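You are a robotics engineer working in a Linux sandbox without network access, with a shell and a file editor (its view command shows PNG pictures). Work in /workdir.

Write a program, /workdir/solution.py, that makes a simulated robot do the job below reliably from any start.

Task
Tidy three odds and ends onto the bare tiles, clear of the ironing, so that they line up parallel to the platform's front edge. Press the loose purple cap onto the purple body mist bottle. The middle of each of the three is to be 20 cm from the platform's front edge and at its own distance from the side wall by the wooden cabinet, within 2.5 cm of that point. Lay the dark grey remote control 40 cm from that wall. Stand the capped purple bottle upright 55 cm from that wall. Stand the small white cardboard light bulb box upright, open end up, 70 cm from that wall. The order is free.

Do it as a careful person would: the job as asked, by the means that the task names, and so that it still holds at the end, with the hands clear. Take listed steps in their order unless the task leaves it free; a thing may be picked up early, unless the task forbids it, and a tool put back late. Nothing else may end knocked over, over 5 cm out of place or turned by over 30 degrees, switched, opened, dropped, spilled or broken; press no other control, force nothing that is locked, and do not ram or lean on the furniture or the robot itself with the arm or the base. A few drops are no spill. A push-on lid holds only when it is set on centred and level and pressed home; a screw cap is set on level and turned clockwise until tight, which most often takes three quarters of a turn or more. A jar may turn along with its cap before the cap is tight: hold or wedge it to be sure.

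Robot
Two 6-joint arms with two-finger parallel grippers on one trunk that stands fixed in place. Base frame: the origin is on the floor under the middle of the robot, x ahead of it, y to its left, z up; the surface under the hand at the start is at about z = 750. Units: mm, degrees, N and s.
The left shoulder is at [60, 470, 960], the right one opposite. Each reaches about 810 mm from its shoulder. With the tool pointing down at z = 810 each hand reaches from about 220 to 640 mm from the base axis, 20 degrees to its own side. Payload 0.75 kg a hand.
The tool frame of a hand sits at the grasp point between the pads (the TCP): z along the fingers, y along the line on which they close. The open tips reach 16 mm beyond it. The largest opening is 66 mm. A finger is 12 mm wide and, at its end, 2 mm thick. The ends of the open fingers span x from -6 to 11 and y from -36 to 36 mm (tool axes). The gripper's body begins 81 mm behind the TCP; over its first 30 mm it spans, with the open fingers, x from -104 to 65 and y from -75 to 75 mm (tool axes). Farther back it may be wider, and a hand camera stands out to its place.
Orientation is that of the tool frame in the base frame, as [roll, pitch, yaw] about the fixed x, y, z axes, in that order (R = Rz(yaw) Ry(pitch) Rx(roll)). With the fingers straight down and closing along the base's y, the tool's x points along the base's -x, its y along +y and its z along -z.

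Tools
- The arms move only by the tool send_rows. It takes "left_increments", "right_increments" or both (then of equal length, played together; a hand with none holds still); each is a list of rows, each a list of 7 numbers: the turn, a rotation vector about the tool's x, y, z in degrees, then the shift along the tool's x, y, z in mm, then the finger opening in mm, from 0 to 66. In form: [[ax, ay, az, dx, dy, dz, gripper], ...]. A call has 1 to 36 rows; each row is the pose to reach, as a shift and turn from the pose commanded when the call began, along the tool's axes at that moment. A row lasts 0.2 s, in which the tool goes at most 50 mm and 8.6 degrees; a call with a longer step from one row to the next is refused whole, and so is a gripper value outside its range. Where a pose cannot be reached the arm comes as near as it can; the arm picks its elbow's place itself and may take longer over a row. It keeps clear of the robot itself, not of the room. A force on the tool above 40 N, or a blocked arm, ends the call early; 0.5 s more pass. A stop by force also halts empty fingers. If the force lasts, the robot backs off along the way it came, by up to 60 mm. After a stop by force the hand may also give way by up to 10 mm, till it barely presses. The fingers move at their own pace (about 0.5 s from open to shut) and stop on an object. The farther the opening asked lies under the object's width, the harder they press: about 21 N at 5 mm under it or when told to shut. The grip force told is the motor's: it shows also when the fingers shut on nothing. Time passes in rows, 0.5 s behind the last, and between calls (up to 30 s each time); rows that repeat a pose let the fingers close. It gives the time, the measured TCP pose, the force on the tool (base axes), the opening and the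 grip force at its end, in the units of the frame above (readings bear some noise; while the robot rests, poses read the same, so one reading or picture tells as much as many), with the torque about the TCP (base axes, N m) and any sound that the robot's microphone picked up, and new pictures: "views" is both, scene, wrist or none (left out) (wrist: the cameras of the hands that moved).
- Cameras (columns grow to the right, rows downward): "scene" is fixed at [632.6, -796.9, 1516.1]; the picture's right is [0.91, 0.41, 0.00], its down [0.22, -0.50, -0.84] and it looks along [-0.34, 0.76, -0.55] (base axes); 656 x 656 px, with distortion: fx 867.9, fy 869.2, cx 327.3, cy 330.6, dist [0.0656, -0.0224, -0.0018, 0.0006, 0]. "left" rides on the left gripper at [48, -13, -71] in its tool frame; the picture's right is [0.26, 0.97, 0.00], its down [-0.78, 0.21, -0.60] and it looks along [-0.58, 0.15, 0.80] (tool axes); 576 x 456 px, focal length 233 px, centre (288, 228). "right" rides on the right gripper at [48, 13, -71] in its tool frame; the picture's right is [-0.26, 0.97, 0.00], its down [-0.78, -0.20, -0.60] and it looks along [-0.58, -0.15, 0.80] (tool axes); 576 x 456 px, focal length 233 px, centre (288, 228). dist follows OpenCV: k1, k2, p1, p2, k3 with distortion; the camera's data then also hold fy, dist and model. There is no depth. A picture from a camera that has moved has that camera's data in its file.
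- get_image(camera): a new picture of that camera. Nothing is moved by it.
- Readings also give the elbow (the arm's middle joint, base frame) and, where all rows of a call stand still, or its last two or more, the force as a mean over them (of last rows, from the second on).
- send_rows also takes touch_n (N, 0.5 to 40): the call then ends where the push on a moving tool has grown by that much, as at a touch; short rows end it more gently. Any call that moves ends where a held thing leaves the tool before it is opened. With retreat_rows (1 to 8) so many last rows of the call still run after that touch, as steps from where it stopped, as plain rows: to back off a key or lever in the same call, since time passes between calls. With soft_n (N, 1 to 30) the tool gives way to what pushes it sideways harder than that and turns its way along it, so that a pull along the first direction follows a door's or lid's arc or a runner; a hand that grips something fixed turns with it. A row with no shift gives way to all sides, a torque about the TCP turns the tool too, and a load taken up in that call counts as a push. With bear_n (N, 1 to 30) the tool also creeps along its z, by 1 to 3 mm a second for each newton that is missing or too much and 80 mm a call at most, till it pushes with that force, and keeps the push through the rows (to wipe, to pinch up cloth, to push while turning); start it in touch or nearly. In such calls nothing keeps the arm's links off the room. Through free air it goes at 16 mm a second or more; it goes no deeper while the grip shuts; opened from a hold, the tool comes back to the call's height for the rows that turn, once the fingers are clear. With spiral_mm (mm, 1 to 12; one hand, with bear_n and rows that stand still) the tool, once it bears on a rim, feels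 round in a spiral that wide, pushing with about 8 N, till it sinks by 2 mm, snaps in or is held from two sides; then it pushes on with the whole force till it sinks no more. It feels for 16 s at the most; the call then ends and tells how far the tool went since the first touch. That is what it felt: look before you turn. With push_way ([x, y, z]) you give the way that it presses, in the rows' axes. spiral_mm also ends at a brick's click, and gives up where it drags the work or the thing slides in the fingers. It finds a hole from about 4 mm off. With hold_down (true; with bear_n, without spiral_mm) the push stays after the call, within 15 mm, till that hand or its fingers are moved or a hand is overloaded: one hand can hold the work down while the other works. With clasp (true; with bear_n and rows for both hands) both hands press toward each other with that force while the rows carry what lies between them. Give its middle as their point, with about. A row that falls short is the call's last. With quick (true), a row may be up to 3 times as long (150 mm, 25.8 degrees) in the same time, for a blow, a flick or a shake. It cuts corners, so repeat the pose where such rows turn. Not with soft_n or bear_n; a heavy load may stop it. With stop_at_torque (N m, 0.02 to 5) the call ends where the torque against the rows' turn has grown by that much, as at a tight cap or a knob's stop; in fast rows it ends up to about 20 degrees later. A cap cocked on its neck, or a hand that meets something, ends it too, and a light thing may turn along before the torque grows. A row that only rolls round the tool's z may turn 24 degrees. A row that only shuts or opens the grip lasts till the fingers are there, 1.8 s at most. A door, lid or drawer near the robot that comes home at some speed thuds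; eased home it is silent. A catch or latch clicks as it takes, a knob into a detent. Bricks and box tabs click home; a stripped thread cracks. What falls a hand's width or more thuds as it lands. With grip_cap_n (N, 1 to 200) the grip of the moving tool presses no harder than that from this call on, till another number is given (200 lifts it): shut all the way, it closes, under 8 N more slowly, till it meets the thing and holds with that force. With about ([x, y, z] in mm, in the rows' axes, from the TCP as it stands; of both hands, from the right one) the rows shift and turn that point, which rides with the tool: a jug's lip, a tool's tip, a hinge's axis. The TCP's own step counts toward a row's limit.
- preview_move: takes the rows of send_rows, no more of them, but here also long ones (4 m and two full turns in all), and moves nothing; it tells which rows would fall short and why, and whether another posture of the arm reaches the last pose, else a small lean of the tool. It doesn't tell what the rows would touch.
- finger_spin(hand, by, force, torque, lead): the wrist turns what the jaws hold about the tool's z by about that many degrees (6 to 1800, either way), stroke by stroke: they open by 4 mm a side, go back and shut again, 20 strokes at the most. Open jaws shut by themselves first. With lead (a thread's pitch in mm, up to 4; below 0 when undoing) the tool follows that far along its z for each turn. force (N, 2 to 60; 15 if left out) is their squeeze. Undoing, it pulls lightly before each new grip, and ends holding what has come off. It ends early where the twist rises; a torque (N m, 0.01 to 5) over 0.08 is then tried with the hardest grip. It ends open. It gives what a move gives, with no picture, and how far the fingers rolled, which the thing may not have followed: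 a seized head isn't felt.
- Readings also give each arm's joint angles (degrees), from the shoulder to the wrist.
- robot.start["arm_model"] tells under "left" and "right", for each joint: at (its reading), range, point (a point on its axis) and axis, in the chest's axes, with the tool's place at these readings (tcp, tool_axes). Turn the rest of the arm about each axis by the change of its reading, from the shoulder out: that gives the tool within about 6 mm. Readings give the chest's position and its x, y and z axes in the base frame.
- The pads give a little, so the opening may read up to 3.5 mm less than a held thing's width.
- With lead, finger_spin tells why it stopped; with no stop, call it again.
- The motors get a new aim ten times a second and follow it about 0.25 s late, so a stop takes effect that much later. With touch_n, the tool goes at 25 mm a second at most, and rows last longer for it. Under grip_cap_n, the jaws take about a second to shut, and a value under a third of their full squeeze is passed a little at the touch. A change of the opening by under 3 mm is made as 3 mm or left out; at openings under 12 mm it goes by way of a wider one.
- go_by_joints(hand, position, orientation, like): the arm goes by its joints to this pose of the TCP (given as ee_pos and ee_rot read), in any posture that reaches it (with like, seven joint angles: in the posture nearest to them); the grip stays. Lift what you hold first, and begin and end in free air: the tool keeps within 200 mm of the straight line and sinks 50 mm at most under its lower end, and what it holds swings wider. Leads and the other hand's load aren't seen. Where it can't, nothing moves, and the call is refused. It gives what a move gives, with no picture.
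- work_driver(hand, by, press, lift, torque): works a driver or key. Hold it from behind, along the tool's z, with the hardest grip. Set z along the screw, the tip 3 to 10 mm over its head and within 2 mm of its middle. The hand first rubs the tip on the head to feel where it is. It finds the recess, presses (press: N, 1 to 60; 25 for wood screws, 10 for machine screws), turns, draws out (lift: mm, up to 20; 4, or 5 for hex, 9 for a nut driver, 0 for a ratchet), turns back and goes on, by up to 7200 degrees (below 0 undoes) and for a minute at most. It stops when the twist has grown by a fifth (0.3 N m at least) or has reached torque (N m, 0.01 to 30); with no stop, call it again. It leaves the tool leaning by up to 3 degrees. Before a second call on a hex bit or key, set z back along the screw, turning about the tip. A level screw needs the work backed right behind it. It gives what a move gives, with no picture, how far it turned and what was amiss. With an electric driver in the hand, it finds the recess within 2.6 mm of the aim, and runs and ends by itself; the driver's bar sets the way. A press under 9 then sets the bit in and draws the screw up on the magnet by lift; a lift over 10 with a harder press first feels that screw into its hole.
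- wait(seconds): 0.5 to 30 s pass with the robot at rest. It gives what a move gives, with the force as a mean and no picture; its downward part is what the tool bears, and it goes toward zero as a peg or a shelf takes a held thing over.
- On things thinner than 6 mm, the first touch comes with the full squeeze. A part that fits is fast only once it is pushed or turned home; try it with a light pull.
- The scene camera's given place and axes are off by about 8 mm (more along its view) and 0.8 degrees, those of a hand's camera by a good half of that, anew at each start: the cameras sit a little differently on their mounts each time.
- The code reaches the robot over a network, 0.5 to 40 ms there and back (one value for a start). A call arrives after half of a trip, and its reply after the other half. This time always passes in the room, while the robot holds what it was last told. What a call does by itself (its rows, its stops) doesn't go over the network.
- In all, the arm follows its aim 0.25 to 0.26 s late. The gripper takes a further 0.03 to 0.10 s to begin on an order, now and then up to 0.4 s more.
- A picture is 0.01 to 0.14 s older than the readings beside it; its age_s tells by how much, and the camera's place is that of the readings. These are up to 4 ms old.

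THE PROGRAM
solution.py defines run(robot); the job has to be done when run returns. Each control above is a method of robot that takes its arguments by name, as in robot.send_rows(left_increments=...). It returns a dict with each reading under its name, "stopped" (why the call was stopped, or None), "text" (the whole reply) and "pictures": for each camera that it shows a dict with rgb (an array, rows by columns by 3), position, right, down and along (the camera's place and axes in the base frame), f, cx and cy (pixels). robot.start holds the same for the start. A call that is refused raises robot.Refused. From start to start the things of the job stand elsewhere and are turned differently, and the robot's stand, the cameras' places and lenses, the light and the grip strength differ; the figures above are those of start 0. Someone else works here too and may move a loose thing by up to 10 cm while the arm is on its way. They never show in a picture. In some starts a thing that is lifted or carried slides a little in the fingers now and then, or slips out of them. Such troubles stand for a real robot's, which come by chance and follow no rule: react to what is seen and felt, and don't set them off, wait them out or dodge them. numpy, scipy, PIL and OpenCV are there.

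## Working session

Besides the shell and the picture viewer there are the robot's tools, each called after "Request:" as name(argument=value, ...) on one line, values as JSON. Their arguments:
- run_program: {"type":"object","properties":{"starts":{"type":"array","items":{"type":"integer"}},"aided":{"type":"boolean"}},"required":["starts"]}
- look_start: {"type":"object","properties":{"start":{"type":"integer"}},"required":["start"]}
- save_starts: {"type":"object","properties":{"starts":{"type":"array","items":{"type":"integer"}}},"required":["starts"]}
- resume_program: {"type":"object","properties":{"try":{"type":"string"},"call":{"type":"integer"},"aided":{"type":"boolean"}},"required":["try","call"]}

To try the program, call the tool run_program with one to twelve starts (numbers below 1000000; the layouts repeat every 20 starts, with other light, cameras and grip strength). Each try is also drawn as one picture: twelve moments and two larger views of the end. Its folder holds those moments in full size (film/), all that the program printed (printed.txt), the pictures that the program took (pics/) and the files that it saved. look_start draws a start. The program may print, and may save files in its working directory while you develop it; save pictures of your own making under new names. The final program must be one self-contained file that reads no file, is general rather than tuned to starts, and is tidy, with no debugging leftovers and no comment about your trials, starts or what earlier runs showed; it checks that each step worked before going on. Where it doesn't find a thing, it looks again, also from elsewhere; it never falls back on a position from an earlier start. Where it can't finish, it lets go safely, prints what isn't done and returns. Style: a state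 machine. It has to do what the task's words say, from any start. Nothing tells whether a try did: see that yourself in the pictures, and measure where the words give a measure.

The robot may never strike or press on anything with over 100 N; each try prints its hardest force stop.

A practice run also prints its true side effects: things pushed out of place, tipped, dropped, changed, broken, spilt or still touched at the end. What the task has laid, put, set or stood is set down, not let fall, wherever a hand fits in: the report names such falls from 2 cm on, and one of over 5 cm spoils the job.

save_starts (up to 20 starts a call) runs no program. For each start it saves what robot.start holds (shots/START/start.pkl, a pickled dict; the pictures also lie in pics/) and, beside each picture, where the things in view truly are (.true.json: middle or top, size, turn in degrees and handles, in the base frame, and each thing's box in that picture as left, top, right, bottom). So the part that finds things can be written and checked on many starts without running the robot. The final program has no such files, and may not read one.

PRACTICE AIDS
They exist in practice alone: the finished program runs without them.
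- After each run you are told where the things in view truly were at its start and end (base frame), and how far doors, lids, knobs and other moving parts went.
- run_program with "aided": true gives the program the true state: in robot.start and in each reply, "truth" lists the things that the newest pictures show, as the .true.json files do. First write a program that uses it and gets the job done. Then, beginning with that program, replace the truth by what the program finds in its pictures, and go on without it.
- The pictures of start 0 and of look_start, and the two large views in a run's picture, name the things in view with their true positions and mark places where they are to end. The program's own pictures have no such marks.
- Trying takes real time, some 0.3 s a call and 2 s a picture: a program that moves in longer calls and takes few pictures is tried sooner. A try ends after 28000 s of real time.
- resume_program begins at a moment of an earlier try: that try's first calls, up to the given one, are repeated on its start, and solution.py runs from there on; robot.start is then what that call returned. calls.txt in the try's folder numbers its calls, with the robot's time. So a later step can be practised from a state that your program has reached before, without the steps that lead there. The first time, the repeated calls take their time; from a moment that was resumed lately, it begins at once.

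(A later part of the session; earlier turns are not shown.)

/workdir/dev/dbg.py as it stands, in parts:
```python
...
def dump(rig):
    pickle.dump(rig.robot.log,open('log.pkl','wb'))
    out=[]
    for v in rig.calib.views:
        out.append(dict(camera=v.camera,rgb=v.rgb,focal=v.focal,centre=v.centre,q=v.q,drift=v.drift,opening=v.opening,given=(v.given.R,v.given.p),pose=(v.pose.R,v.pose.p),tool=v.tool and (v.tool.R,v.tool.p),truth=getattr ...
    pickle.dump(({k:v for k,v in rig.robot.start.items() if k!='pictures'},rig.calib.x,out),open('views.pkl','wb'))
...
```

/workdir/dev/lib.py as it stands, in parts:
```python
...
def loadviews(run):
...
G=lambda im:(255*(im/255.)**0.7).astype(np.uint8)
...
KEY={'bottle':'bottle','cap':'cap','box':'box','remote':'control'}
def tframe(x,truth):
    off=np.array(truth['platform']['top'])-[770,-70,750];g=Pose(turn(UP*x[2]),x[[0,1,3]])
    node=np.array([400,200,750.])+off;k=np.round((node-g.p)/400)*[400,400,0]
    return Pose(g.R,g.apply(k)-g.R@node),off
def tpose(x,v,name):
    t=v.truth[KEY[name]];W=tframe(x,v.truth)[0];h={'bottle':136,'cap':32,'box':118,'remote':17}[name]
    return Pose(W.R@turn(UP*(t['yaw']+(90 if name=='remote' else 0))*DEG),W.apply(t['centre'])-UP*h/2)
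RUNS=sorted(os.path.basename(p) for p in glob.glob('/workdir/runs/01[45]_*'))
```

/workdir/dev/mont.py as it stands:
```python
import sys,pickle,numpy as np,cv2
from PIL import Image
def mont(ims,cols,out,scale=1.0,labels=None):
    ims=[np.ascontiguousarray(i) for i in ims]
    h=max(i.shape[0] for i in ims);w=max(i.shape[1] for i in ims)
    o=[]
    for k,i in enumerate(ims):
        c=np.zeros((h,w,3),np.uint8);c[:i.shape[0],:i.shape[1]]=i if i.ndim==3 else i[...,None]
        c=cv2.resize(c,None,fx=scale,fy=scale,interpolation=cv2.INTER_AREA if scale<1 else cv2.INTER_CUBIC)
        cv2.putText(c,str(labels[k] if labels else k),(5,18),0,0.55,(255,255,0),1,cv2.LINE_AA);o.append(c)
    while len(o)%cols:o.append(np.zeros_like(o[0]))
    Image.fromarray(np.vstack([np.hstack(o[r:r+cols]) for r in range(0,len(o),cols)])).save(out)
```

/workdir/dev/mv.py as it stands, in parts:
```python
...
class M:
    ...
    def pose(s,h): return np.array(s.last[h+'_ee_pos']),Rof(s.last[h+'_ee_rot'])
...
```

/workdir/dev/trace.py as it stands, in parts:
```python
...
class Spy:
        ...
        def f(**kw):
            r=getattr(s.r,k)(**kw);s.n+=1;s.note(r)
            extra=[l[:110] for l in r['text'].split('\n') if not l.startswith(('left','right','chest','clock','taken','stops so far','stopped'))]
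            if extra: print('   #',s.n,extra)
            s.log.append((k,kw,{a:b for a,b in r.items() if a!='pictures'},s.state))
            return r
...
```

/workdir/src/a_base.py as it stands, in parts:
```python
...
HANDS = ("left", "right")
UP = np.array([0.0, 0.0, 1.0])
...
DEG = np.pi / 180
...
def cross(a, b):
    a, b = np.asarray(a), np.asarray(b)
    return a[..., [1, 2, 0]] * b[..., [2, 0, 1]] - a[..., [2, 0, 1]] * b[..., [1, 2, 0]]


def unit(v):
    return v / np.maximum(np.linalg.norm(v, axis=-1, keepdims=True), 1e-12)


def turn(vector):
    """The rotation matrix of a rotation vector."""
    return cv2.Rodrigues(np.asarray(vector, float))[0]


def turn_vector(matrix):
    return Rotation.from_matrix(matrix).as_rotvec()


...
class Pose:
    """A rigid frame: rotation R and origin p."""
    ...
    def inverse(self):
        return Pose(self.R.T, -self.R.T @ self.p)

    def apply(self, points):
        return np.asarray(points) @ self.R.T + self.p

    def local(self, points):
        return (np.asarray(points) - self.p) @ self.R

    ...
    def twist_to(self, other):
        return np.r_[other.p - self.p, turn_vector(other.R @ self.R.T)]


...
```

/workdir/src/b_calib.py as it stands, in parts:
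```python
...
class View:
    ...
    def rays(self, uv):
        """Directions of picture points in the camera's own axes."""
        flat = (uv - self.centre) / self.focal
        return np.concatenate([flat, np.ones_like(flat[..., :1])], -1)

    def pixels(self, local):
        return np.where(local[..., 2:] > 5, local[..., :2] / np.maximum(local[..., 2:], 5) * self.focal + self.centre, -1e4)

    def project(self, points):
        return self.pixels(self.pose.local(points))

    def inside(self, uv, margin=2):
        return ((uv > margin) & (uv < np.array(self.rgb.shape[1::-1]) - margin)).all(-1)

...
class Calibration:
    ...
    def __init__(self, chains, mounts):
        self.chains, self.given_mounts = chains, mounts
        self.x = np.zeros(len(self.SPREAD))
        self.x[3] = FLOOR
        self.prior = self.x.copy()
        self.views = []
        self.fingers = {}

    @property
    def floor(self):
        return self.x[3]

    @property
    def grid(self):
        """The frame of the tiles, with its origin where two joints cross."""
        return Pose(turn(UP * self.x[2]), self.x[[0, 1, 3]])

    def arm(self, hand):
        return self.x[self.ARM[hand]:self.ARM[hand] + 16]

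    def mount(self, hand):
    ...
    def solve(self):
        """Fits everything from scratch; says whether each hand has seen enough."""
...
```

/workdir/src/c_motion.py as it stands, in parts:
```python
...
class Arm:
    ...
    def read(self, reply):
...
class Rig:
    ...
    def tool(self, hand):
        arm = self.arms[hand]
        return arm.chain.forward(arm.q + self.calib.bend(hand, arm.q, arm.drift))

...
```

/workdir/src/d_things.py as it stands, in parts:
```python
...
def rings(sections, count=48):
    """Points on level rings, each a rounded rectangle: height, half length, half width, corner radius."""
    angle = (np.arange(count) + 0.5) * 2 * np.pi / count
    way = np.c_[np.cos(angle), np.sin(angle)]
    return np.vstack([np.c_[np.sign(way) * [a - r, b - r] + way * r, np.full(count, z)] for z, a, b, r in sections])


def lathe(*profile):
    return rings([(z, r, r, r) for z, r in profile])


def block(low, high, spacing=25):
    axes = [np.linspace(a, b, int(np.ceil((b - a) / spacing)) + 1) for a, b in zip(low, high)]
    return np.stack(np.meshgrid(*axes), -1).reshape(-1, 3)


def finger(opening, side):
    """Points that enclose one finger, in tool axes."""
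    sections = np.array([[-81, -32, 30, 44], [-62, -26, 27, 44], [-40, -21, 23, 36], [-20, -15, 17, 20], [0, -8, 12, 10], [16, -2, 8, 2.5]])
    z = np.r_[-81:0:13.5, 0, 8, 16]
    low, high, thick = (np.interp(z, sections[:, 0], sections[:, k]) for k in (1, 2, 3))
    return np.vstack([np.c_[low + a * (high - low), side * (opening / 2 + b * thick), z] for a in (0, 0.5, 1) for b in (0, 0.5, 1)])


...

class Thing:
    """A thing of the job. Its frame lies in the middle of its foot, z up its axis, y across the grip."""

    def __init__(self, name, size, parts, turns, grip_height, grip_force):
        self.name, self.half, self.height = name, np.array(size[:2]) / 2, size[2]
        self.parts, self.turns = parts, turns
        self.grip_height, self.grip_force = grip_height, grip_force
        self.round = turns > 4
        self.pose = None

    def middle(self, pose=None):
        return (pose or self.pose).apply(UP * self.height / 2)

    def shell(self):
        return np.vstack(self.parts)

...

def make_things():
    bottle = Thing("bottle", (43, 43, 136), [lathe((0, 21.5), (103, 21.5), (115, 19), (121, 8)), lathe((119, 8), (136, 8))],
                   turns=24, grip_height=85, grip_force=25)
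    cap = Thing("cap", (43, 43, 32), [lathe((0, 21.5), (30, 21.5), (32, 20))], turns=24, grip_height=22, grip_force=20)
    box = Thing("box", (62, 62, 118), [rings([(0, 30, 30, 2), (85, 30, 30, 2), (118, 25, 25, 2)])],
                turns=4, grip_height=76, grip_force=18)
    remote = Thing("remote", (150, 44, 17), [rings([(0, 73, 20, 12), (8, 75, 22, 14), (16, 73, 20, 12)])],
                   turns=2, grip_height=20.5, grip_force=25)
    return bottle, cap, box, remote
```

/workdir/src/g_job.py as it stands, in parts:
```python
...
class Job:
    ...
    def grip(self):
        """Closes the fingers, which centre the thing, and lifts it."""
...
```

View /workdir/tmp/b.png

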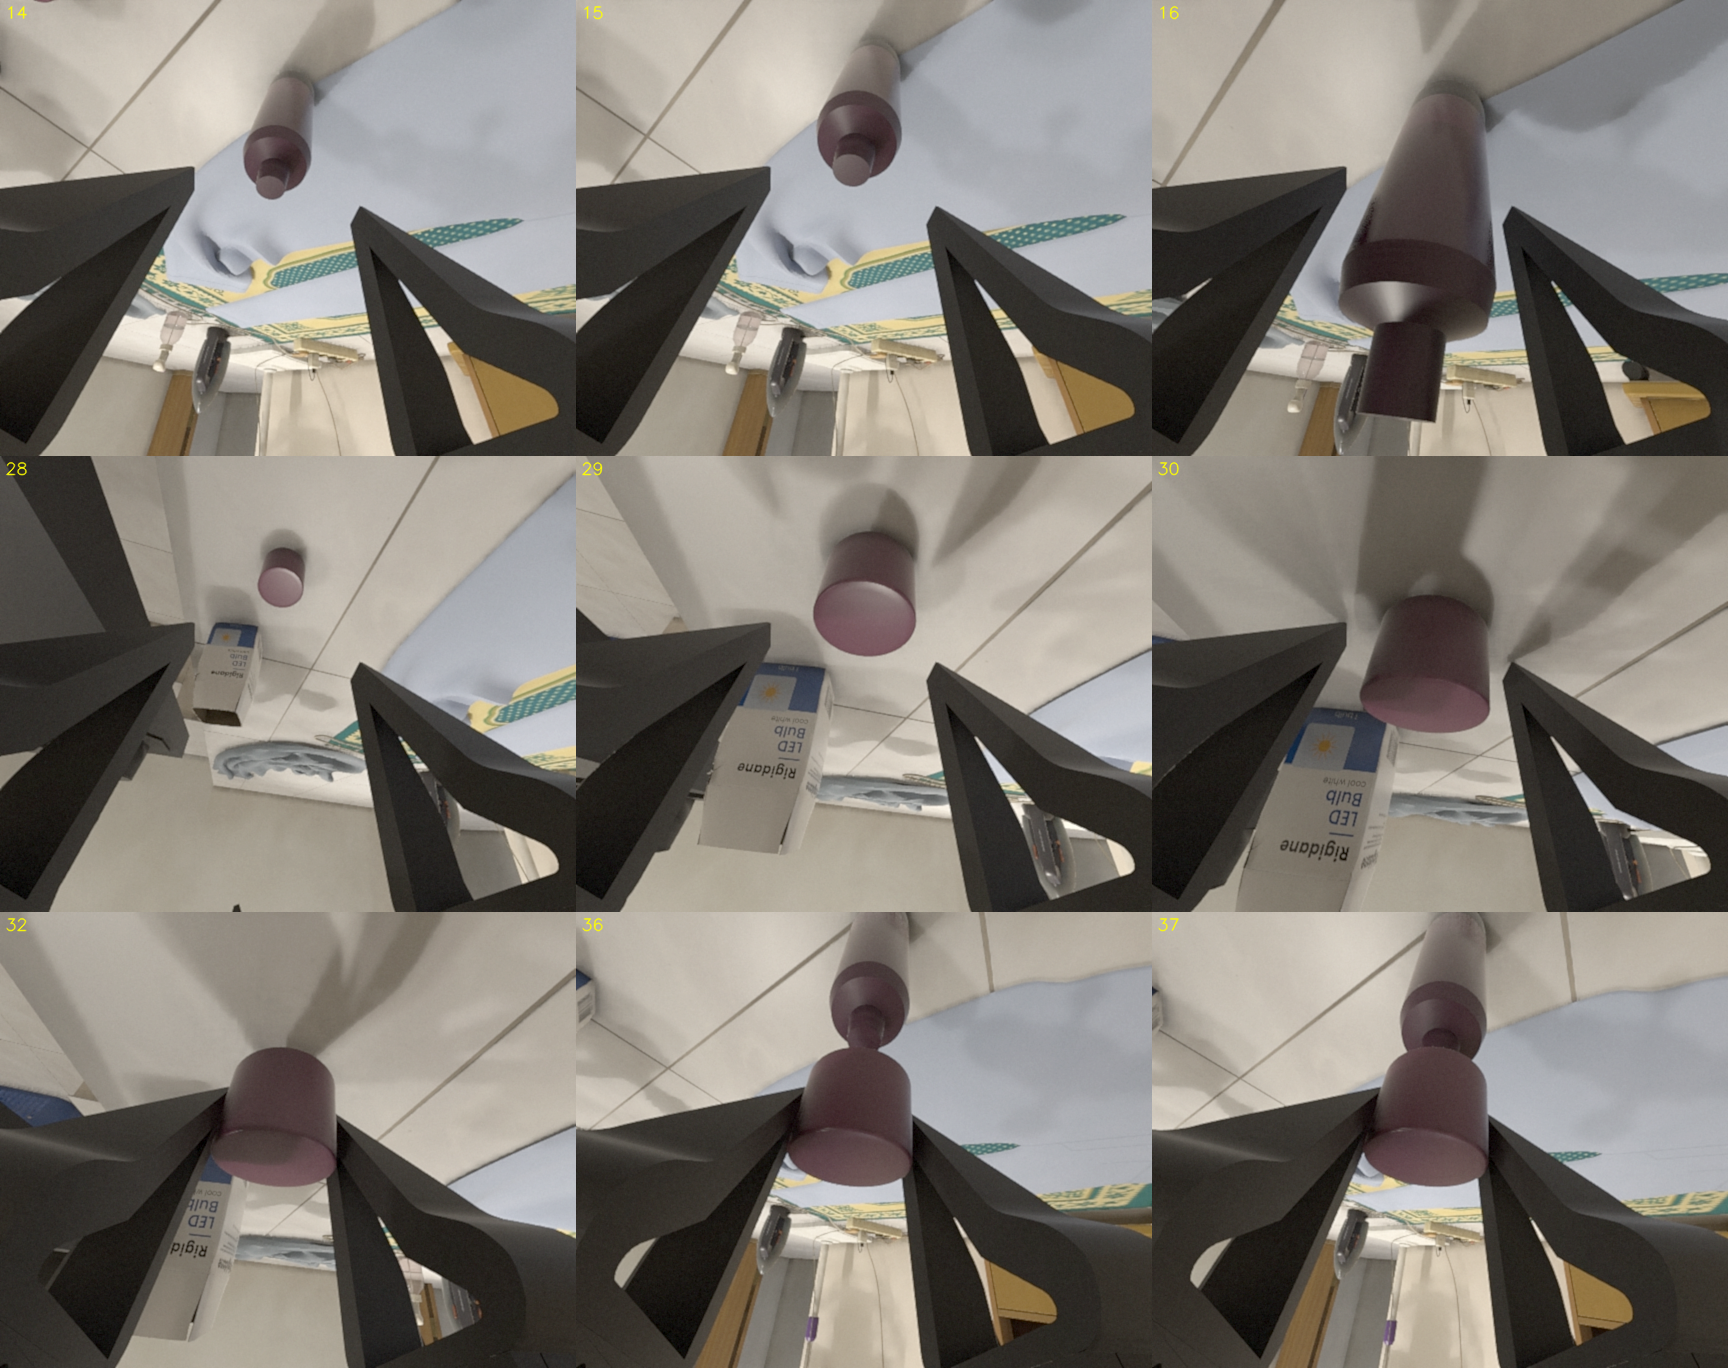

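View /workdir/tmp/a.png

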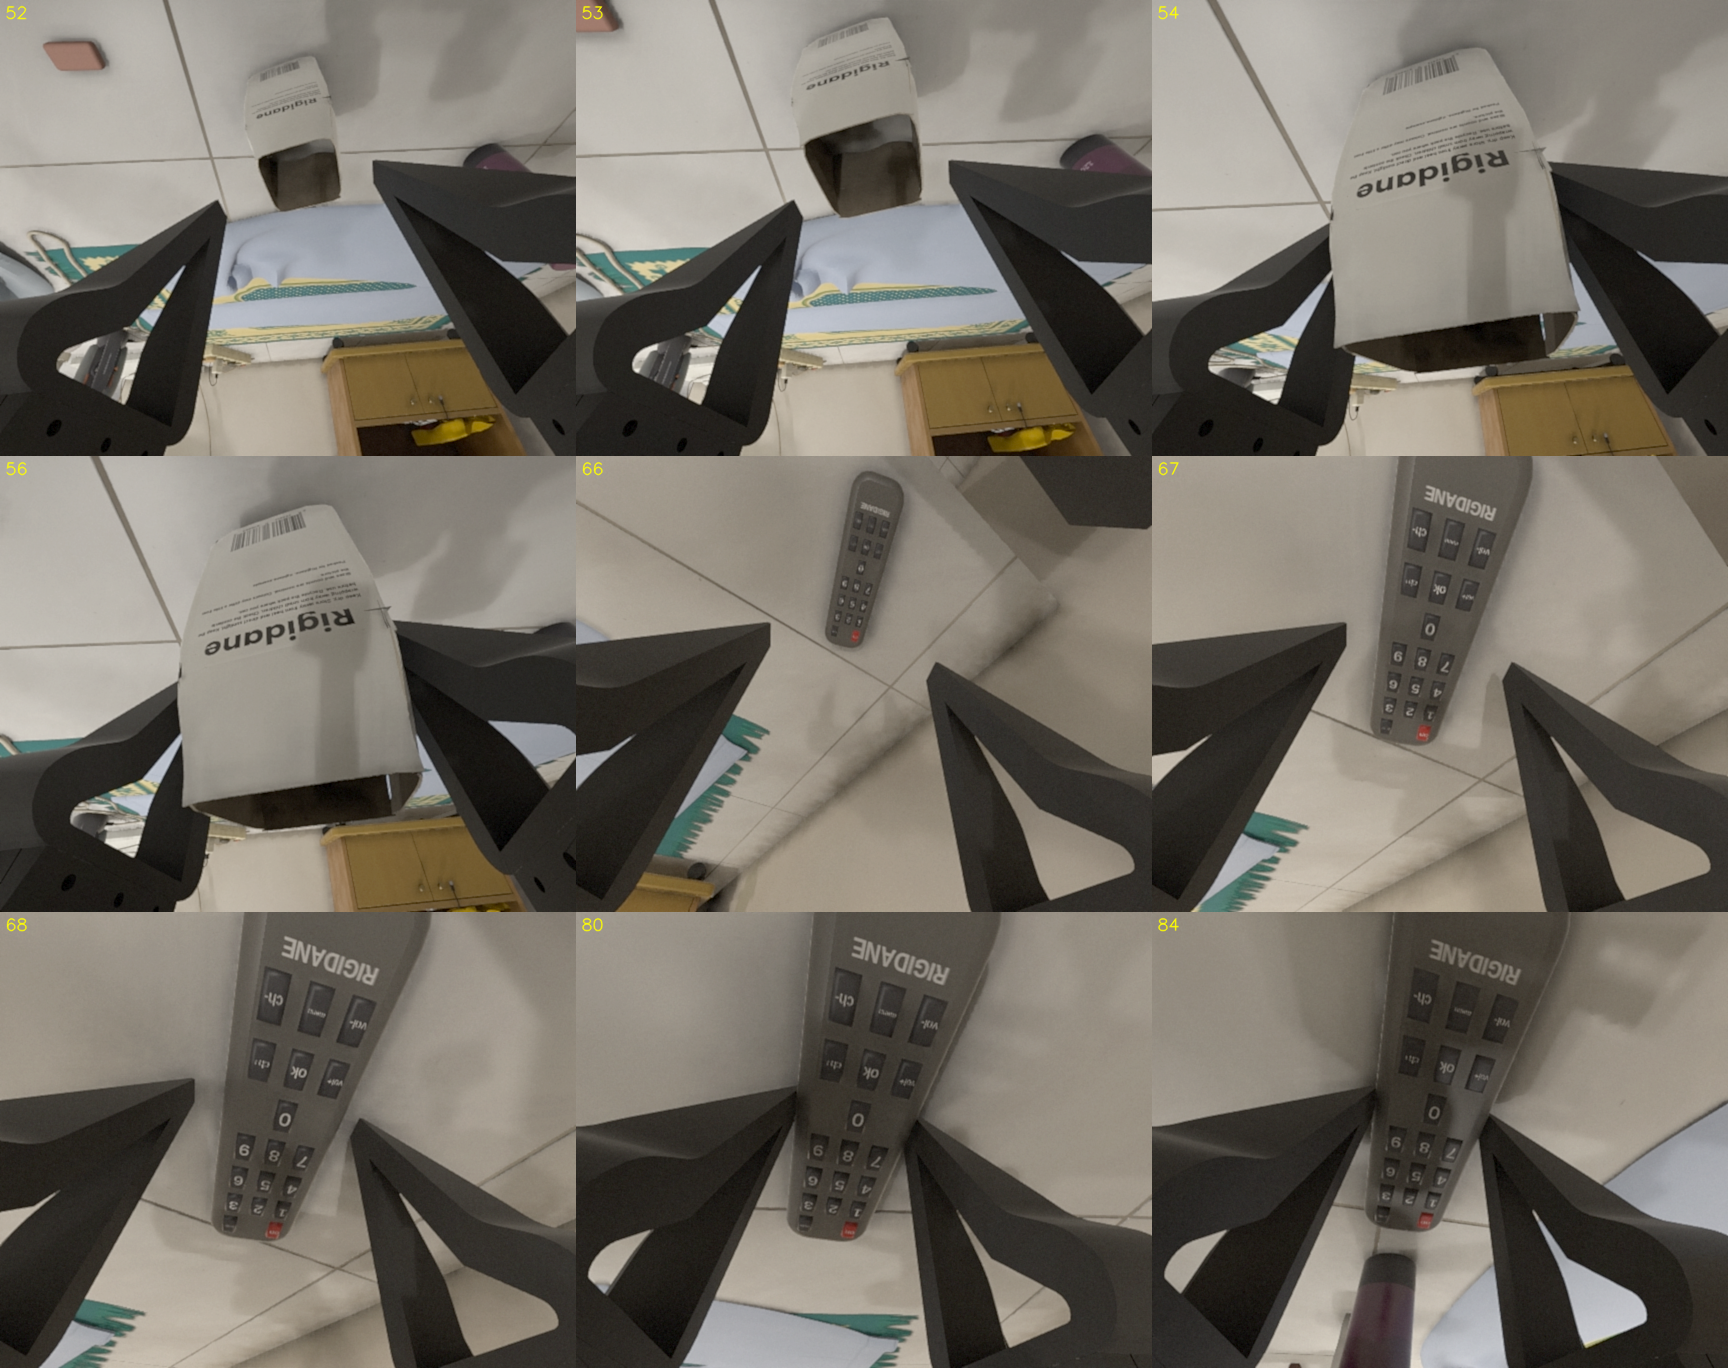

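```bash
cd /workdir/dev; cat > q1.py <<'EOF'
from lib import *
# per-view tile colour: is there auto exposure?
def hullmask(v,P):
    L=v.pose.local(P);uv=v.pixels(L[L[:,2]>10]);m=np.zeros(v.rgb.shape[:2],np.uint8)
    if len(uv)>2: cv2.fillConvexPoly(m,cv2.convexHull(np.round(np.clip(uv,-9000,9000)).astype(np.int32)),1)
    return m>0
if __name__=='__main__':
  for run in RUNS:
    st,x,V=loadviews(run);W,off=tframe(x,V[-1].truth)
    P=W.apply(block((230,-300,750),(470,600,750),10)+off)
    for cam in HANDS:
        out=[];C=[]
        for v in V:
            if v.camera!=cam or v.tool is None: continue
            m=hullmask(v,v.tool.apply(finger(v.opening,1)))|hullmask(v,v.tool.apply(finger(v.opening,-1)))
            uv=v.project(P);ok=v.inside(uv);ij=uv[ok].astype(int);ij=ij[~m[ij[:,1],ij[:,0]]]
            c=v.rgb[ij[:,1],ij[:,0]].astype(float)
            if len(c)<30: continue
            C.append(c)
            pt=v.project(W.apply(np.array([430,0,750.])+off))
            out.append(int(np.median(c.mean(1))))
        C=np.vstack(C);L=np.log(C+1)
        print(run,cam[0],np.median(C,0),'lum',np.percentile(C.mean(1),[5,25,75,95]),'rg %.3f bg %.3f'%(np.median(L[:,0]-L[:,1]),np.median(L[:,2]-L[:,1])),out[:7],min(out),max(out))
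EOF
python q1.py
```

```text
014_start0 l [136. 133. 126.] lum [ 38.3 106.3 158.  191.7] rg 0.016 bg -0.044 [139, 142, 156, 125, 140, 151, 128] 44 169
014_start0 r [121. 120. 112.] lum [  9.3  94.3 146.3 178. ] rg 0.000 bg -0.064 [146, 148, 132, 111, 165, 155, 125] 85 165
014_start2 l [131. 125. 115.] lum [ 33.7  96.3 149.3 177. ] rg 0.044 bg -0.066 [123, 125, 136, 108, 130, 131, 122] 47 147
014_start2 r [143. 133. 119.] lum [ 45.  108.  154.7 178.3] rg 0.068 bg -0.104 [146, 131, 133, 159, 129, 135, 140] 101 159
015_start21 l [132. 123. 109.] lum [ 36.3 102.3 146.  179.7] rg 0.068 bg -0.110 [127, 152, 146, 111, 135, 142, 116] 50 175
015_start21 r [118. 112. 102.] lum [ 34.3  94.  132.7 157.7] rg 0.047 bg -0.086 [110, 117, 119, 105, 123, 125, 114] 83 132
015_start23 l [133. 127. 113.] lum [ 36.3 102.7 147.7 181. ] rg 0.044 bg -0.102 [142, 142, 153, 110, 124, 142, 130] 48 183
015_start23 r [141. 134. 122.] lum [ 43.  112.7 157.7 188. ] rg 0.045 bg -0.086 [148, 163, 153, 128, 147, 145, 137] 105 163
015_start24 l [157. 149. 135.] lum [ 42.3 117.  174.3 205.3] rg 0.050 bg -0.089 [160, 165, 158, 143, 151, 149, 152] 43 184
015_start24 r [135. 126. 117.] lum [ 14.6  98.3 150.3 171.7] rg 0.062 bg -0.072 [131, 140, 131, 156, 119, 137, 127] 28 166
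015_start25 l [136. 128. 118.] lum [ 34.7 104.3 150.  185.7] rg 0.054 bg -0.077 [130, 142, 161, 122, 132, 131, 129] 44 165
015_start25 r [116. 111. 100.] lum [ 24.7  93.7 132.  154.3] rg 0.036 bg -0.099 [134, 129, 103, 109, 149, 107, 103] 75 151
015_start26 l [155. 146. 130.] lum [ 40.7 116.1 167.7 213.7] rg 0.053 bg -0.106 [141, 160, 164, 132, 146, 161, 152] 49 174
015_start26 r [145. 131. 116.] lum [ 49.7 114.3 155.  188.7] rg 0.093 bg -0.120 [149, 143, 141, 132, 155, 168, 121] 106 188
015_start27 l [147. 132. 116.] lum [ 36.7 104.7 155.7 188. ] rg 0.102 bg -0.118 [143, 133, 156, 128, 139, 115, 122] 49 156
015_start27 r [132. 130. 123.] lum [ 49. 111. 149. 169.] rg 0.014 bg -0.053 [125, 146, 122, 127, 139, 140, 118] 107 160
015_start28 l [144. 148. 138.] lum [ 38.7 112.  173.  206.3] rg -0.027 bg -0.054 [151, 158, 158, 130, 144, 147, 140] 42 179
015_start28 r [145. 141. 131.] lum [ 12.3 110.3 167.  189.7] rg 0.022 bg -0.068 [145, 171, 141, 183, 134, 156, 152] 26 183
015_start29 l [139. 126. 111.] lum [ 37.3 102.  148.3 177. ] rg 0.090 bg -0.117 [141, 152, 141, 122, 117, 135, 124] 100 158
015_start29 r [133. 126. 114.] lum [ 40.  104.3 149.3 178.7] rg 0.049 bg -0.094 [138, 142, 130, 124, 162, 169, 126] 96 175
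015_start30 l [131. 126. 115.] lum [ 33.   99.  150.7 183.3] rg 0.032 bg -0.081 [125, 143, 140, 114, 141, 138, 121] 45 169
015_start30 r [135. 123. 110.] lum [ 10.  97. 149. 173.] rg 0.088 bg -0.104 [125, 142, 115, 120, 117, 134, 142] 111 152
015_start31 l [135. 125. 113.] lum [ 35.3  99.  153.7 186.7] rg 0.068 bg -0.088 [130, 132, 154, 111, 134, 144, 116] 43 168
015_start31 r [117. 120. 117.] lum [ 19.   95.7 145.7 169.3] rg -0.028 bg -0.019 [137, 139, 113, 159, 111, 158, 135] 99 159
015_start33 l [140. 131. 120.] lum [ 39.  107.  157.7 186. ] rg 0.063 bg -0.080 [143, 155, 142, 123, 144, 146, 124] 43 187
015_start33 r [123. 119. 110.] lum [ 30.3 100.3 141.3 166.7] rg 0.027 bg -0.075 [140, 146, 123, 108, 128, 120, 110] 44 158
015_start34 l [136. 133. 120.] lum [ 39.3 104.3 152.3 176.3] rg 0.022 bg -0.091 [129, 139, 153, 113, 136, 126, 135] 47 162
015_start34 r [146. 129. 112.] lum [ 46.3 107.7 157.7 186.3] rg 0.113 bg -0.132 [167, 160, 135, 124, 154, 163, 130] 105 174
```

```bash
cd /workdir/dev; cat > q2.py <<'EOF'
from lib import *
from q1 import hullmask
from collections import defaultdict
S=defaultdict(list);things=make_things();rng=np.random.default_rng(0)
def add(k,f,m,n=150):
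    m=ndi.binary_erosion(m,iterations=2);p=f[m]
    if len(p): S[k].append(p[rng.integers(len(p),size=min(n,len(p)))])
wb=[]
for run in RUNS:
    st,x,V=loadviews(run);W,off=tframe(x,V[-1].truth)
    P=W.apply(block((230,-300,750),(470,600,750),10)+off)
    for cam in HANDS:
        VV=[v for v in V if v.camera==cam and v.tool is not None and v.job];C=[];per=[]
        for v in VV:
            v.m=hullmask(v,v.tool.apply(finger(v.opening,1)))|hullmask(v,v.tool.apply(finger(v.opening,-1)))
            v.L=np.log(cv2.GaussianBlur(v.rgb.astype(np.float32),(0,0),0.8)+6)
            uv=v.project(P);ok=v.inside(uv);ij=uv[ok].astype(int);ij=ij[~v.m[ij[:,1],ij[:,0]]]
            c=v.L[ij[:,1],ij[:,0]]
            if len(c)>200 and v.tag in('survey','look'): C.append(c);per.append(np.median(c-c[:,1:2],0))
        C=np.vstack(C);white=np.median(C-C.mean(1,keepdims=True),0)+np.median(C.mean(1));wb.append(np.std(per,0))
        for v in VV:
            if v.job['holding'] : continue
            L=v.L-white;f=np.dstack([L.mean(2),L[...,0]-L[...,1],L[...,2]-L[...,1],L.mean(2)-np.percentile(L.mean(2)[~v.m],70)])
            M={};near='N' if v.tag=='approach' else 'F'
            for t in things:
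                if KEY[t.name] in v.truth:
                    p=tpose(x,v,t.name);M[t.name]=hullmask(v,p.apply(t.parts[0]))
                    if t.name=='box':
                        B=p
            allm=sum(m.astype(int) for m in M.values())
            for k,m in M.items():
                if KEY[k] not in v.fresh: continue
                own=m&(allm==1)&~v.m
                if k=='box':
                    op=hullmask(v,B.apply(rings([(117,24,24,2)]))) if v.pose.p[2]>900 else m&False
                    add('opening'+near,f,own&op);add('boxwall'+near,f,own&~op)
                    for s in(1,-1):
                        if s*B.local(v.pose.p)[1]>60: add('band'+near,f,own&hullmask(v,B.apply(block((-29,30*s,1),(29,30*s,38)))))
                else: add(k+near,f,own)
            fl=hullmask(v,P)&~v.m&~ndi.binary_dilation(allm>0,iterations=4)
            add('floor'+near,f,fl,400)
            add('cloth',f,hullmask(v,W.apply(block((520,-100,750),(600,150,750),10)+off))&~v.m&~ndi.binary_dilation(allm>0,iterations=4))
            add('eraser',f,hullmask(v,W.apply(block((294,-286,760),(306,-274,760),10)+off))&~v.m&(allm==0))
print('wb std within cam',np.mean(wb,0)*100)
S={k:np.vstack(v) for k,v in S.items()};pickle.dump(S,open('../tmp/S.pkl','wb'))
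np.set_printoptions(precision=2)
for k in sorted(S): 
    a=S[k];pc=lambda c:np.percentile(c,[1,5,25,50,75,95,99])
    print(f'{k:9s}{len(a):7d}','L',pc(a[:,0]),'rg',pc(a[:,1]),'bg',pc(a[:,2]),'Lp',pc(a[:,3])[[1,3,5]])
EOF
python q2.py
```

```text
wb std within cam [0.4 0.  0.8]
bandF      30819 L [-1.34 -1.15 -0.76 -0.46 -0.18  0.04  0.13] rg [-0.33 -0.25 -0.13 -0.07 -0.04  0.05  0.13] bg [-0.25 -0.07  0.07  0.14  0.27  0.41  0.49] Lp [-1.31 -0.65 -0.22]
bandN      11454 L [-1.51 -1.3  -0.9  -0.51 -0.22  0.08  0.19] rg [-0.31 -0.26 -0.16 -0.08 -0.04  0.04  0.16] bg [-0.28 -0.05  0.08  0.18  0.32  0.43  0.47] Lp [-1.46 -0.68 -0.12]
bottleF    62328 L [-1.55 -1.37 -1.1  -0.96 -0.76 -0.39 -0.16] rg [-0.01  0.01  0.07  0.15  0.22  0.31  0.35] bg [-0.02  0.01  0.05  0.1   0.17  0.23  0.26] Lp [-1.53 -1.15 -0.55]
bottleN    14626 L [-1.86 -1.62 -1.22 -1.   -0.81 -0.38 -0.11] rg [-0.02  0.    0.07  0.17  0.25  0.34  0.49] bg [-0.1   0.    0.05  0.11  0.18  0.25  0.33] Lp [-1.79 -1.19 -0.57]
boxwallF   54312 L [-1.19 -0.78 -0.25 -0.06  0.14  0.28  0.35] rg [-0.24 -0.12 -0.02 -0.01  0.    0.02  0.04] bg [-0.05 -0.03 -0.01  0.    0.02  0.25  0.41] Lp [-0.96 -0.25  0.02]
boxwallN   17936 L [-1.85 -1.09 -0.34 -0.1   0.09  0.29  0.35] rg [-0.26 -0.16 -0.02 -0.01  0.01  0.02  0.12] bg [-0.2  -0.04 -0.02 -0.    0.01  0.32  0.43] Lp [-1.26 -0.26  0.06]
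capF       40407 L [-1.37 -1.15 -0.85 -0.7  -0.36  0.12  0.24] rg [0.03 0.05 0.17 0.3  0.4  0.47 0.5 ] bg [0.05 0.07 0.11 0.16 0.22 0.26 0.28] Lp [-1.35 -0.94 -0.01]
capN       14656 L [-1.55 -1.29 -1.   -0.81 -0.57 -0.23  0.04] rg [0.05 0.1  0.22 0.3  0.39 0.51 0.55] bg [0.02 0.05 0.1  0.16 0.23 0.29 0.32] Lp [-1.39 -1.01 -0.43]
cloth      94996 L [0.04 0.08 0.15 0.2  0.24 0.31 0.34] rg [-0.1  -0.1  -0.09 -0.09 -0.09 -0.08 -0.08] bg [0.14 0.14 0.15 0.15 0.15 0.16 0.16] Lp [-0.15 -0.01  0.23]
eraser      9069 L [-0.54 -0.48 -0.35 -0.17 -0.13 -0.04 -0.02] rg [0.28 0.28 0.29 0.3  0.3  0.31 0.32] bg [-0.11 -0.11 -0.09 -0.08 -0.08 -0.07 -0.07] Lp [-0.71 -0.41 -0.27]
floorF    220556 L [-0.39 -0.21 -0.05  0.08  0.22  0.36  0.44] rg [-0.02 -0.02 -0.01 -0.    0.    0.01  0.03] bg [-0.05 -0.03 -0.01  0.    0.02  0.02  0.03] Lp [-0.4  -0.08  0.16]
floorN     76000 L [-0.62 -0.36 -0.11  0.04  0.2   0.33  0.39] rg [-0.02 -0.02 -0.01 -0.01  0.    0.02  0.04] bg [-0.06 -0.03 -0.01  0.01  0.02  0.03  0.03] Lp [-0.44 -0.04  0.14]
openingF   43997 L [-2.38 -2.04 -1.63 -1.26 -0.88 -0.33 -0.07] rg [-0.01 -0.01  0.03  0.08  0.12  0.17  0.2 ] bg [-0.33 -0.28 -0.21 -0.13 -0.06 -0.    0.01] Lp [-2.24 -1.49 -0.58]
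openingN    8419 L [-2.44 -2.06 -1.61 -1.3  -0.9  -0.18  0.11] rg [-0.02 -0.01  0.02  0.08  0.11  0.16  0.19] bg [-0.32 -0.27 -0.2  -0.14 -0.04 -0.    0.01] Lp [-2.28 -1.52 -0.39]
remoteF    43405 L [-1.38 -1.25 -1.06 -0.94 -0.84 -0.66 -0.46] rg [-0.02 -0.01  0.01  0.02  0.03  0.06  0.53] bg [-0.08 -0.06 -0.04 -0.03 -0.01  0.02  0.04] Lp [-1.44 -1.06 -0.72]
remoteN    10346 L [-1.76 -1.51 -1.21 -1.04 -0.91 -0.65 -0.31] rg [-0.02 -0.01  0.01  0.02  0.03  0.06  0.2 ] bg [-0.11 -0.08 -0.05 -0.03 -0.01  0.03  0.06] Lp [-1.48 -1.03 -0.65]
```

```bash
cd /workdir; cat > src/e_sight.py <<'EOF'


# ---------------------------------------------------------------- sight

def ramp(value, low, high):
    return np.clip((value - low) / (high - low), 0, 1)


def likeness(tint, shade):
    """From 0 to 1, how well colours (logarithms, taken against the tiles') match a shade."""
    light, red, blue = tint.mean(-1), tint[..., 0] - tint[..., 1], tint[..., 2] - tint[..., 1]
    if shade == "purple":
        return ramp(np.minimum(red, 1.5 * blue), 0.01, 0.09)
    if shade == "brown":
        return ramp(light, -0.3, -0.7) * ramp(red - blue, 0.03, 0.12) * ramp(blue, 0.02, -0.02)
    if shade == "blue":
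        return ramp(blue - red, 0.28, 0.42)
    if shade == "grey":
        return ramp(light, -0.45, -0.8) * ramp(np.hypot(red, blue), 0.16, 0.1)
    return ramp(light, -0.9, -0.6) * ramp(np.hypot(red, blue), 0.11, 0.06)


class Glance:
    """A view made ready for finding things: its colours, and what the fingers and other things hide."""

    def __init__(self, view, white):
        self.view, self.white = view, white
        self.soft = cv2.GaussianBlur(view.rgb.astype(np.float32), (0, 0), 0.8)
        self.fingers = self.cover([view.tool.apply(finger(view.opening, side)) for side in (1, -1)])
        self.mind([])

    def mind(self, others):
        self.others = self.cover([other.pose.apply(part) for other in others if other.pose for part in other.parts])

    def hull(self, points):
        """The corners of a convex set's outline, in space and in the picture."""
        points = points[self.view.pose.local(points)[:, 2] > 10]
        if len(points) < 3:
            return points[:0], np.zeros((0, 2))
        uv = self.view.project(points)
        order = cv2.convexHull(uv.astype(np.float32), returnPoints=False)[:, 0]
        return points[order], uv[order]

    def cover(self, solids, margin=3):
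        mask = np.zeros(self.soft.shape[:2], np.uint8)
        for points in solids:
            uv = self.hull(points)[1]
            if len(uv):
                cv2.fillConvexPoly(mask, uv.astype(np.int32), 1)
        return cv2.dilate(mask, np.ones((2 * margin + 1,) * 2, np.uint8)) > 0

    def colours(self, uv):
        return cv2.remap(self.soft, uv.astype(np.float32) - 0.5, None, cv2.INTER_LINEAR, borderMode=cv2.BORDER_REPLICATE)

    def tint(self, colours):
        return np.log(colours + 6) - self.white

    def shows(self, points):
        """Where points lie in the picture, and whether they are in sight; the fingers hide nothing between them."""
        view = self.view
        uv = view.project(points)
        inside = view.inside(uv, 4)
        column, row = np.moveaxis((uv * inside[..., None]).astype(int), -1, 0)
        between = np.abs(view.tool.local(points)[..., 1]) < view.opening / 2 + 4
        return uv, inside & ~self.others[row, column] & (between | ~self.fingers[row, column])

    def faces(self, mark, pose):
        return mark.facing is None or unit(pose.local(self.view.pose.p) - mark.points.mean(0)) @ mark.facing > 0.15

    def votes(self, mark, pose, shifts):
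        """For each shift of the pose: what share of the mark is in sight, and what share has its shade."""
        uv, seen = self.shows(pose.apply(mark.probes) + shifts[:, None])
        if mark.facing is not None:
            seen &= (unit(pose.local(self.view.pose.p - shifts) - mark.points.mean(0)) @ mark.facing > 0.15)[:, None]
        return seen.mean(1), (seen * likeness(self.tint(self.colours(uv)), mark.shade)).mean(1)

    def outline(self, thing, mark, pose):
        """Evenly spread points in sight on a mark's outline, with their pixels, normals and share of the whole."""
        corners, uv = self.hull(pose.apply(mark.points))
        if len(uv) < 3 or not self.faces(mark, pose):
            return None
        sides = np.roll(uv, -1, 0) - uv
        length = np.linalg.norm(sides, axis=1)
        at = np.arange(0, length.sum(), max(2.0, length.sum() / 100))
        side = np.searchsorted(np.cumsum(length), at, side="right")
        share = (at - np.cumsum(length)[side]) / length[side] + 1
        points = corners[side] + share[:, None] * (np.roll(corners, -1, 0) - corners)[side]
        pixels, seen = self.shows(points)
        for other in thing.marks:
            if other is not mark and other.facing is None and mark.facing is None:
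                ring = self.hull(pose.apply(other.points))[1]
                inward = unit(np.roll(ring, -1, 0) - ring)[:, ::-1] * [-1, 1]
                seen &= (((pixels[:, None] - ring) * inward).sum(2) < -1).any(1)
        normals = unit(sides)[side, ::-1] * [1, -1]
        return (points[seen], pixels[seen], normals[seen], length.sum() / len(at)) if seen.sum() > 3 else None

    def edges(self, uv, normals, shade, blur):
        """For each point, how far along its normal the best edge of that shade lies, and how good it is."""
        reach = int(min(2.5 * blur.max(), 60)) + 5
        steps = np.arange(-reach, reach + 1.0)
        colours = self.colours(uv[:, None] + steps[:, None] * normals[:, None])
        slope = np.linalg.norm(np.gradient(colours, axis=1), axis=2)
        tint = self.tint(colours)
        like, darker = likeness(tint, shade), (tint[:, 6:] - tint[:, :-6]).mean(2)
        if shade == "white":
            fitness = 0.6 * like[:, :-6] * ramp(np.abs(darker), 0.04, 0.25)
        else:
            fitness = np.maximum(like[:, :-6] - like[:, 6:], ramp(darker, 0.1, 0.6) * (0.5 + 0.5 * like[:, :-6]))
        peak = (slope == ndi.maximum_filter1d(slope, 5, axis=1))[:, 3:-3]
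        before, at, after = slope[:, 2:-4], slope[:, 3:-3], slope[:, 4:-2]
        offsets = steps[3:-3] + (after - before) / np.maximum(2 * (2 * at - before - after), 1e-6) * peak
        worth = peak * fitness * ramp(at, 0.5, 3) * np.exp(-0.5 * (offsets / blur[:, None]) ** 2)
        best = np.arange(len(uv)), worth.argmax(1)
        return offsets[best], worth[best]


def fit_outline(thing, pose, glances, prior, axes, spread):
    """Fits a thing's outlines to the edges in the pictures, from coarse to fine.

    The pose is held toward the prior, by spread for each shift along and turn about the given axes.
    Gives the pose, and the length of outline in sight with the part of it that lies on an edge.
    """
    basis = np.kron(np.eye(2), axes.R) * spread
    slack = max(spread[:3].max(), 3)
    for slack in np.geomspace(slack, 0.5, 7).tolist() + [0.5]:
        change = pose @ prior.inverse()
        strayed = np.linalg.solve(basis, np.r_[change.apply(axes.p) - axes.p, turn_vector(change.R)])
        info, pull, seen, found = np.eye(6), -strayed, 0, 0
        pivot = change.apply(axes.p)
        for glance in glances:
            view = glance.view
            for mark in thing.marks:
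                outline = glance.outline(thing, mark, pose)
                if outline is None:
                    continue
                points, uv, normals, spacing = outline
                zoom = view.focal[0] / view.pose.local(points)[:, 2]
                blur = np.hypot(1.2, slack * zoom)
                offsets, worth = glance.edges(uv, normals, mark.shade, blur)
                by_shift = np.c_[normals, -(normals * view.rays(uv)[:, :2]).sum(1)] @ view.pose.R.T * zoom[:, None]
                jac = np.c_[by_shift, cross(points - pivot, by_shift)] @ basis
                weight = worth * spacing / zoom / 5 / blur ** 2
                info += jac.T @ (jac * weight[:, None])
                pull += jac.T @ (offsets * weight)
                if mark.sure:
                    seen, found = seen + (spacing / zoom).sum(), found + (spacing / zoom * worth).sum()
        step = basis @ np.linalg.solve(info, pull)
        pose = Pose(turn(step[3:]), pivot + step[:3] - turn(step[3:]) @ pivot) @ pose
    return pose, seen, found
EOF
python - <<'EOF'
import re
s=open('/workdir/src/d_things.py').read()
s=s.replace('''class Thing:
    """A thing of the job. Its frame lies in the middle of its foot, z up its axis, y across the grip."""

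    def __init__(self, name, size, parts, turns, grip_height, grip_force):
        self.name, self.half, self.height = name, np.array(size[:2]) / 2, size[2]
        self.parts, self.turns = parts, turns
''','''class Mark:
    """A convex part of a thing that shows in one shade: a solid, or a patch that faces one way."""

    def __init__(self, points, shade, facing=None, sure=True):
        self.points, self.shade, self.facing, self.sure = points, shade, facing, sure
        low, high = points.min(0), points.max(0)
        self.probes = (low + high) / 2 + block(low - high, high - low, 55) * 0.3


class Thing:
    """A thing of the job. Its frame lies in the middle of its foot, z up its axis, y across the grip."""

    def __init__(self, name, size, marks, turns, grip_height, grip_force):
        self.name, self.half, self.height = name, np.array(size[:2]) / 2, size[2]
        self.marks, self.turns = marks, turns
''').replace('''    def middle(self, pose=None):''','''    @property
    def parts(self):
        return [mark.points for mark in self.marks if mark.facing is None]

    def middle(self, pose=None):''')
s=s[:s.index('def make_things')]+'''def make_things():
    bottle = Thing("bottle", (43, 43, 136), [Mark(lathe((0, 21.5), (103, 21.5), (115, 19), (121, 8)), "purple"),
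                                             Mark(lathe((119, 8), (136, 8)), "purple")],
                   turns=24, grip_height=85, grip_force=25)
    cap = Thing("cap", (43, 43, 32), [Mark(lathe((0, 21.5), (30, 21.5), (32, 20)), "purple")],
                turns=24, grip_height=22, grip_force=20)
    box = Thing("box", (62, 62, 118), [Mark(rings([(117, 25, 25, 3)]), "brown", facing=UP),
                                       Mark(rings([(0, 30, 30, 2), (85, 30, 30, 2), (118, 25, 25, 2)]), "white", sure=False)],
                turns=4, grip_height=76, grip_force=18)
    remote = Thing("remote", (150, 44, 17), [Mark(rings([(0, 73, 20, 12), (8, 75, 22, 14), (16, 73, 20, 12)]), "grey")],
                   turns=2, grip_height=20.5, grip_force=25)
    return bottle, cap, box, remote
'''
open('/workdir/src/d_things.py','w').write(s)
EOF
cd dev; cat >> lib.py <<'EOF'
def whites(V):
    P=block((270,-500,750),(420,500,750),15);out={}
    for cam in HANDS:
        C=[]
        for v in V[:14]:
            if v.camera==cam:
                g=Glance(v,0);uv,ok=g.shows(P[None]);C.append(g.tint(g.colours(uv))[ok])
        C=np.vstack(C);out[cam]=np.median(C-C.mean(1,keepdims=True),0)+np.median(C.mean(1))
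    return out
def crop(g,thing,pose,size=330,edges=True,col=(0,255,0)):
    v=g.view;uv=v.project(pose.apply(thing.shell()));uv=np.clip(uv[uv[:,0]>-9000],0,[576,456]);lo,hi=uv.min(0),uv.max(0);c=(lo+hi)/2;h=max(hi-lo)/2*1.15+6;s=size/2/h
    M=np.array([[s,0,(h-c[0]+.5)*s-.5],[0,s,(h-c[1]+.5)*s-.5]]);im=cv2.warpAffine(G(v.rgb),M,(size,size),flags=cv2.INTER_CUBIC)
    for m in thing.marks:
        o=g.outline(thing,m,pose)
        if o is None: continue
        P,p,n,_=o;off,w=g.edges(p,n,m.shade,np.hypot(1.2,0.5*233/v.pose.local(P)[:,2]))
        for a,ww in zip(p,w): cv2.circle(im,tuple(np.round(((a-c+h)*s-.5)*16).astype(int).tolist()),12,col if ww>.3 else (255,0,0),-1,cv2.LINE_AA,4)
    return im
def restfit(t,p,gl,w=5,yaw=8):
    return fit_outline(t,p,gl,p,Pose(np.eye(3),t.middle(p)),np.array([w,w,1e-3,1e-5,1e-5,1e-5 if t.round else yaw*DEG]))
EOF
cat > q3.py <<'EOF'
from lib import *
things={t.name:t for t in make_things()};ims=[];lab=[]
for run in sys.argv[1:]:
  st,x,V=loadviews(run);W=whites(V)
  for name in things:
    t=things[name];idx=[i for i,v in enumerate(V) if v.tag=='approach' and v.job['thing']==name][-3:]
    for i in idx:
        v=V[i];g=Glance(v,W[v.camera]);p0=tpose(x,v,name);t0=time.time()
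        p,seen,found=restfit(t,p0,[g]);print(name,i,p0.twist_to(p)[[0,1,5]]*[1,1,1/DEG],'%.0f %.2f'%(seen,found/max(seen,1)),'%.3fs'%(time.time()-t0))
        ims.append(crop(g,t,p,400));lab.append(f'{i}')
mont(ims,4,'../tmp/a.png',1,lab)
EOF
python q3.py 015_start21
```

```text
bottle 14 [-2.9 -0.4 -0. ] 241 0.35 0.028s
bottle 15 [-2.6 -0.2  0. ] 228 0.33 0.027s
bottle 16 [ 1.2 -1.5  0. ] 296 0.16 0.037s
cap 28 [ 0.1 -0.6  0. ] 165 0.91 0.014s
cap 29 [-0.  -0.6 -0. ] 162 0.69 0.015s
cap 30 [ 0.1 -0.7 -0. ] 157 0.66 0.013s
box 52 [3.  0.9 0. ] 176 0.62 0.028sTraceback (most recent call last):
  File "/workdir/dev/q3.py", line 9, in <module>
    p,seen,found=restfit(t,p0,[g]);print(name,i,p0.twist_to(p)[[0,1,5]]*[1,1,1/DEG],'%.0f %.2f'%(seen,found/max(seen,1)),'%.3fs'%(time.time()-t0))
                 ~~~~~~~^^^^^^^^^^
  File "/workdir/dev/lib.py", line 65, in restfit
    return fit_outline(t,p,gl,p,Pose(np.eye(3),t.middle(p)),np.array([w,w,1e-3,1e-5,1e-5,1e-5 if t.round else yaw*DEG]))
  File "solution", line 935, in fit_outline
  File "solution", line 888, in outline
IndexError: index 52 is out of bounds for axis 0 with size 52
```

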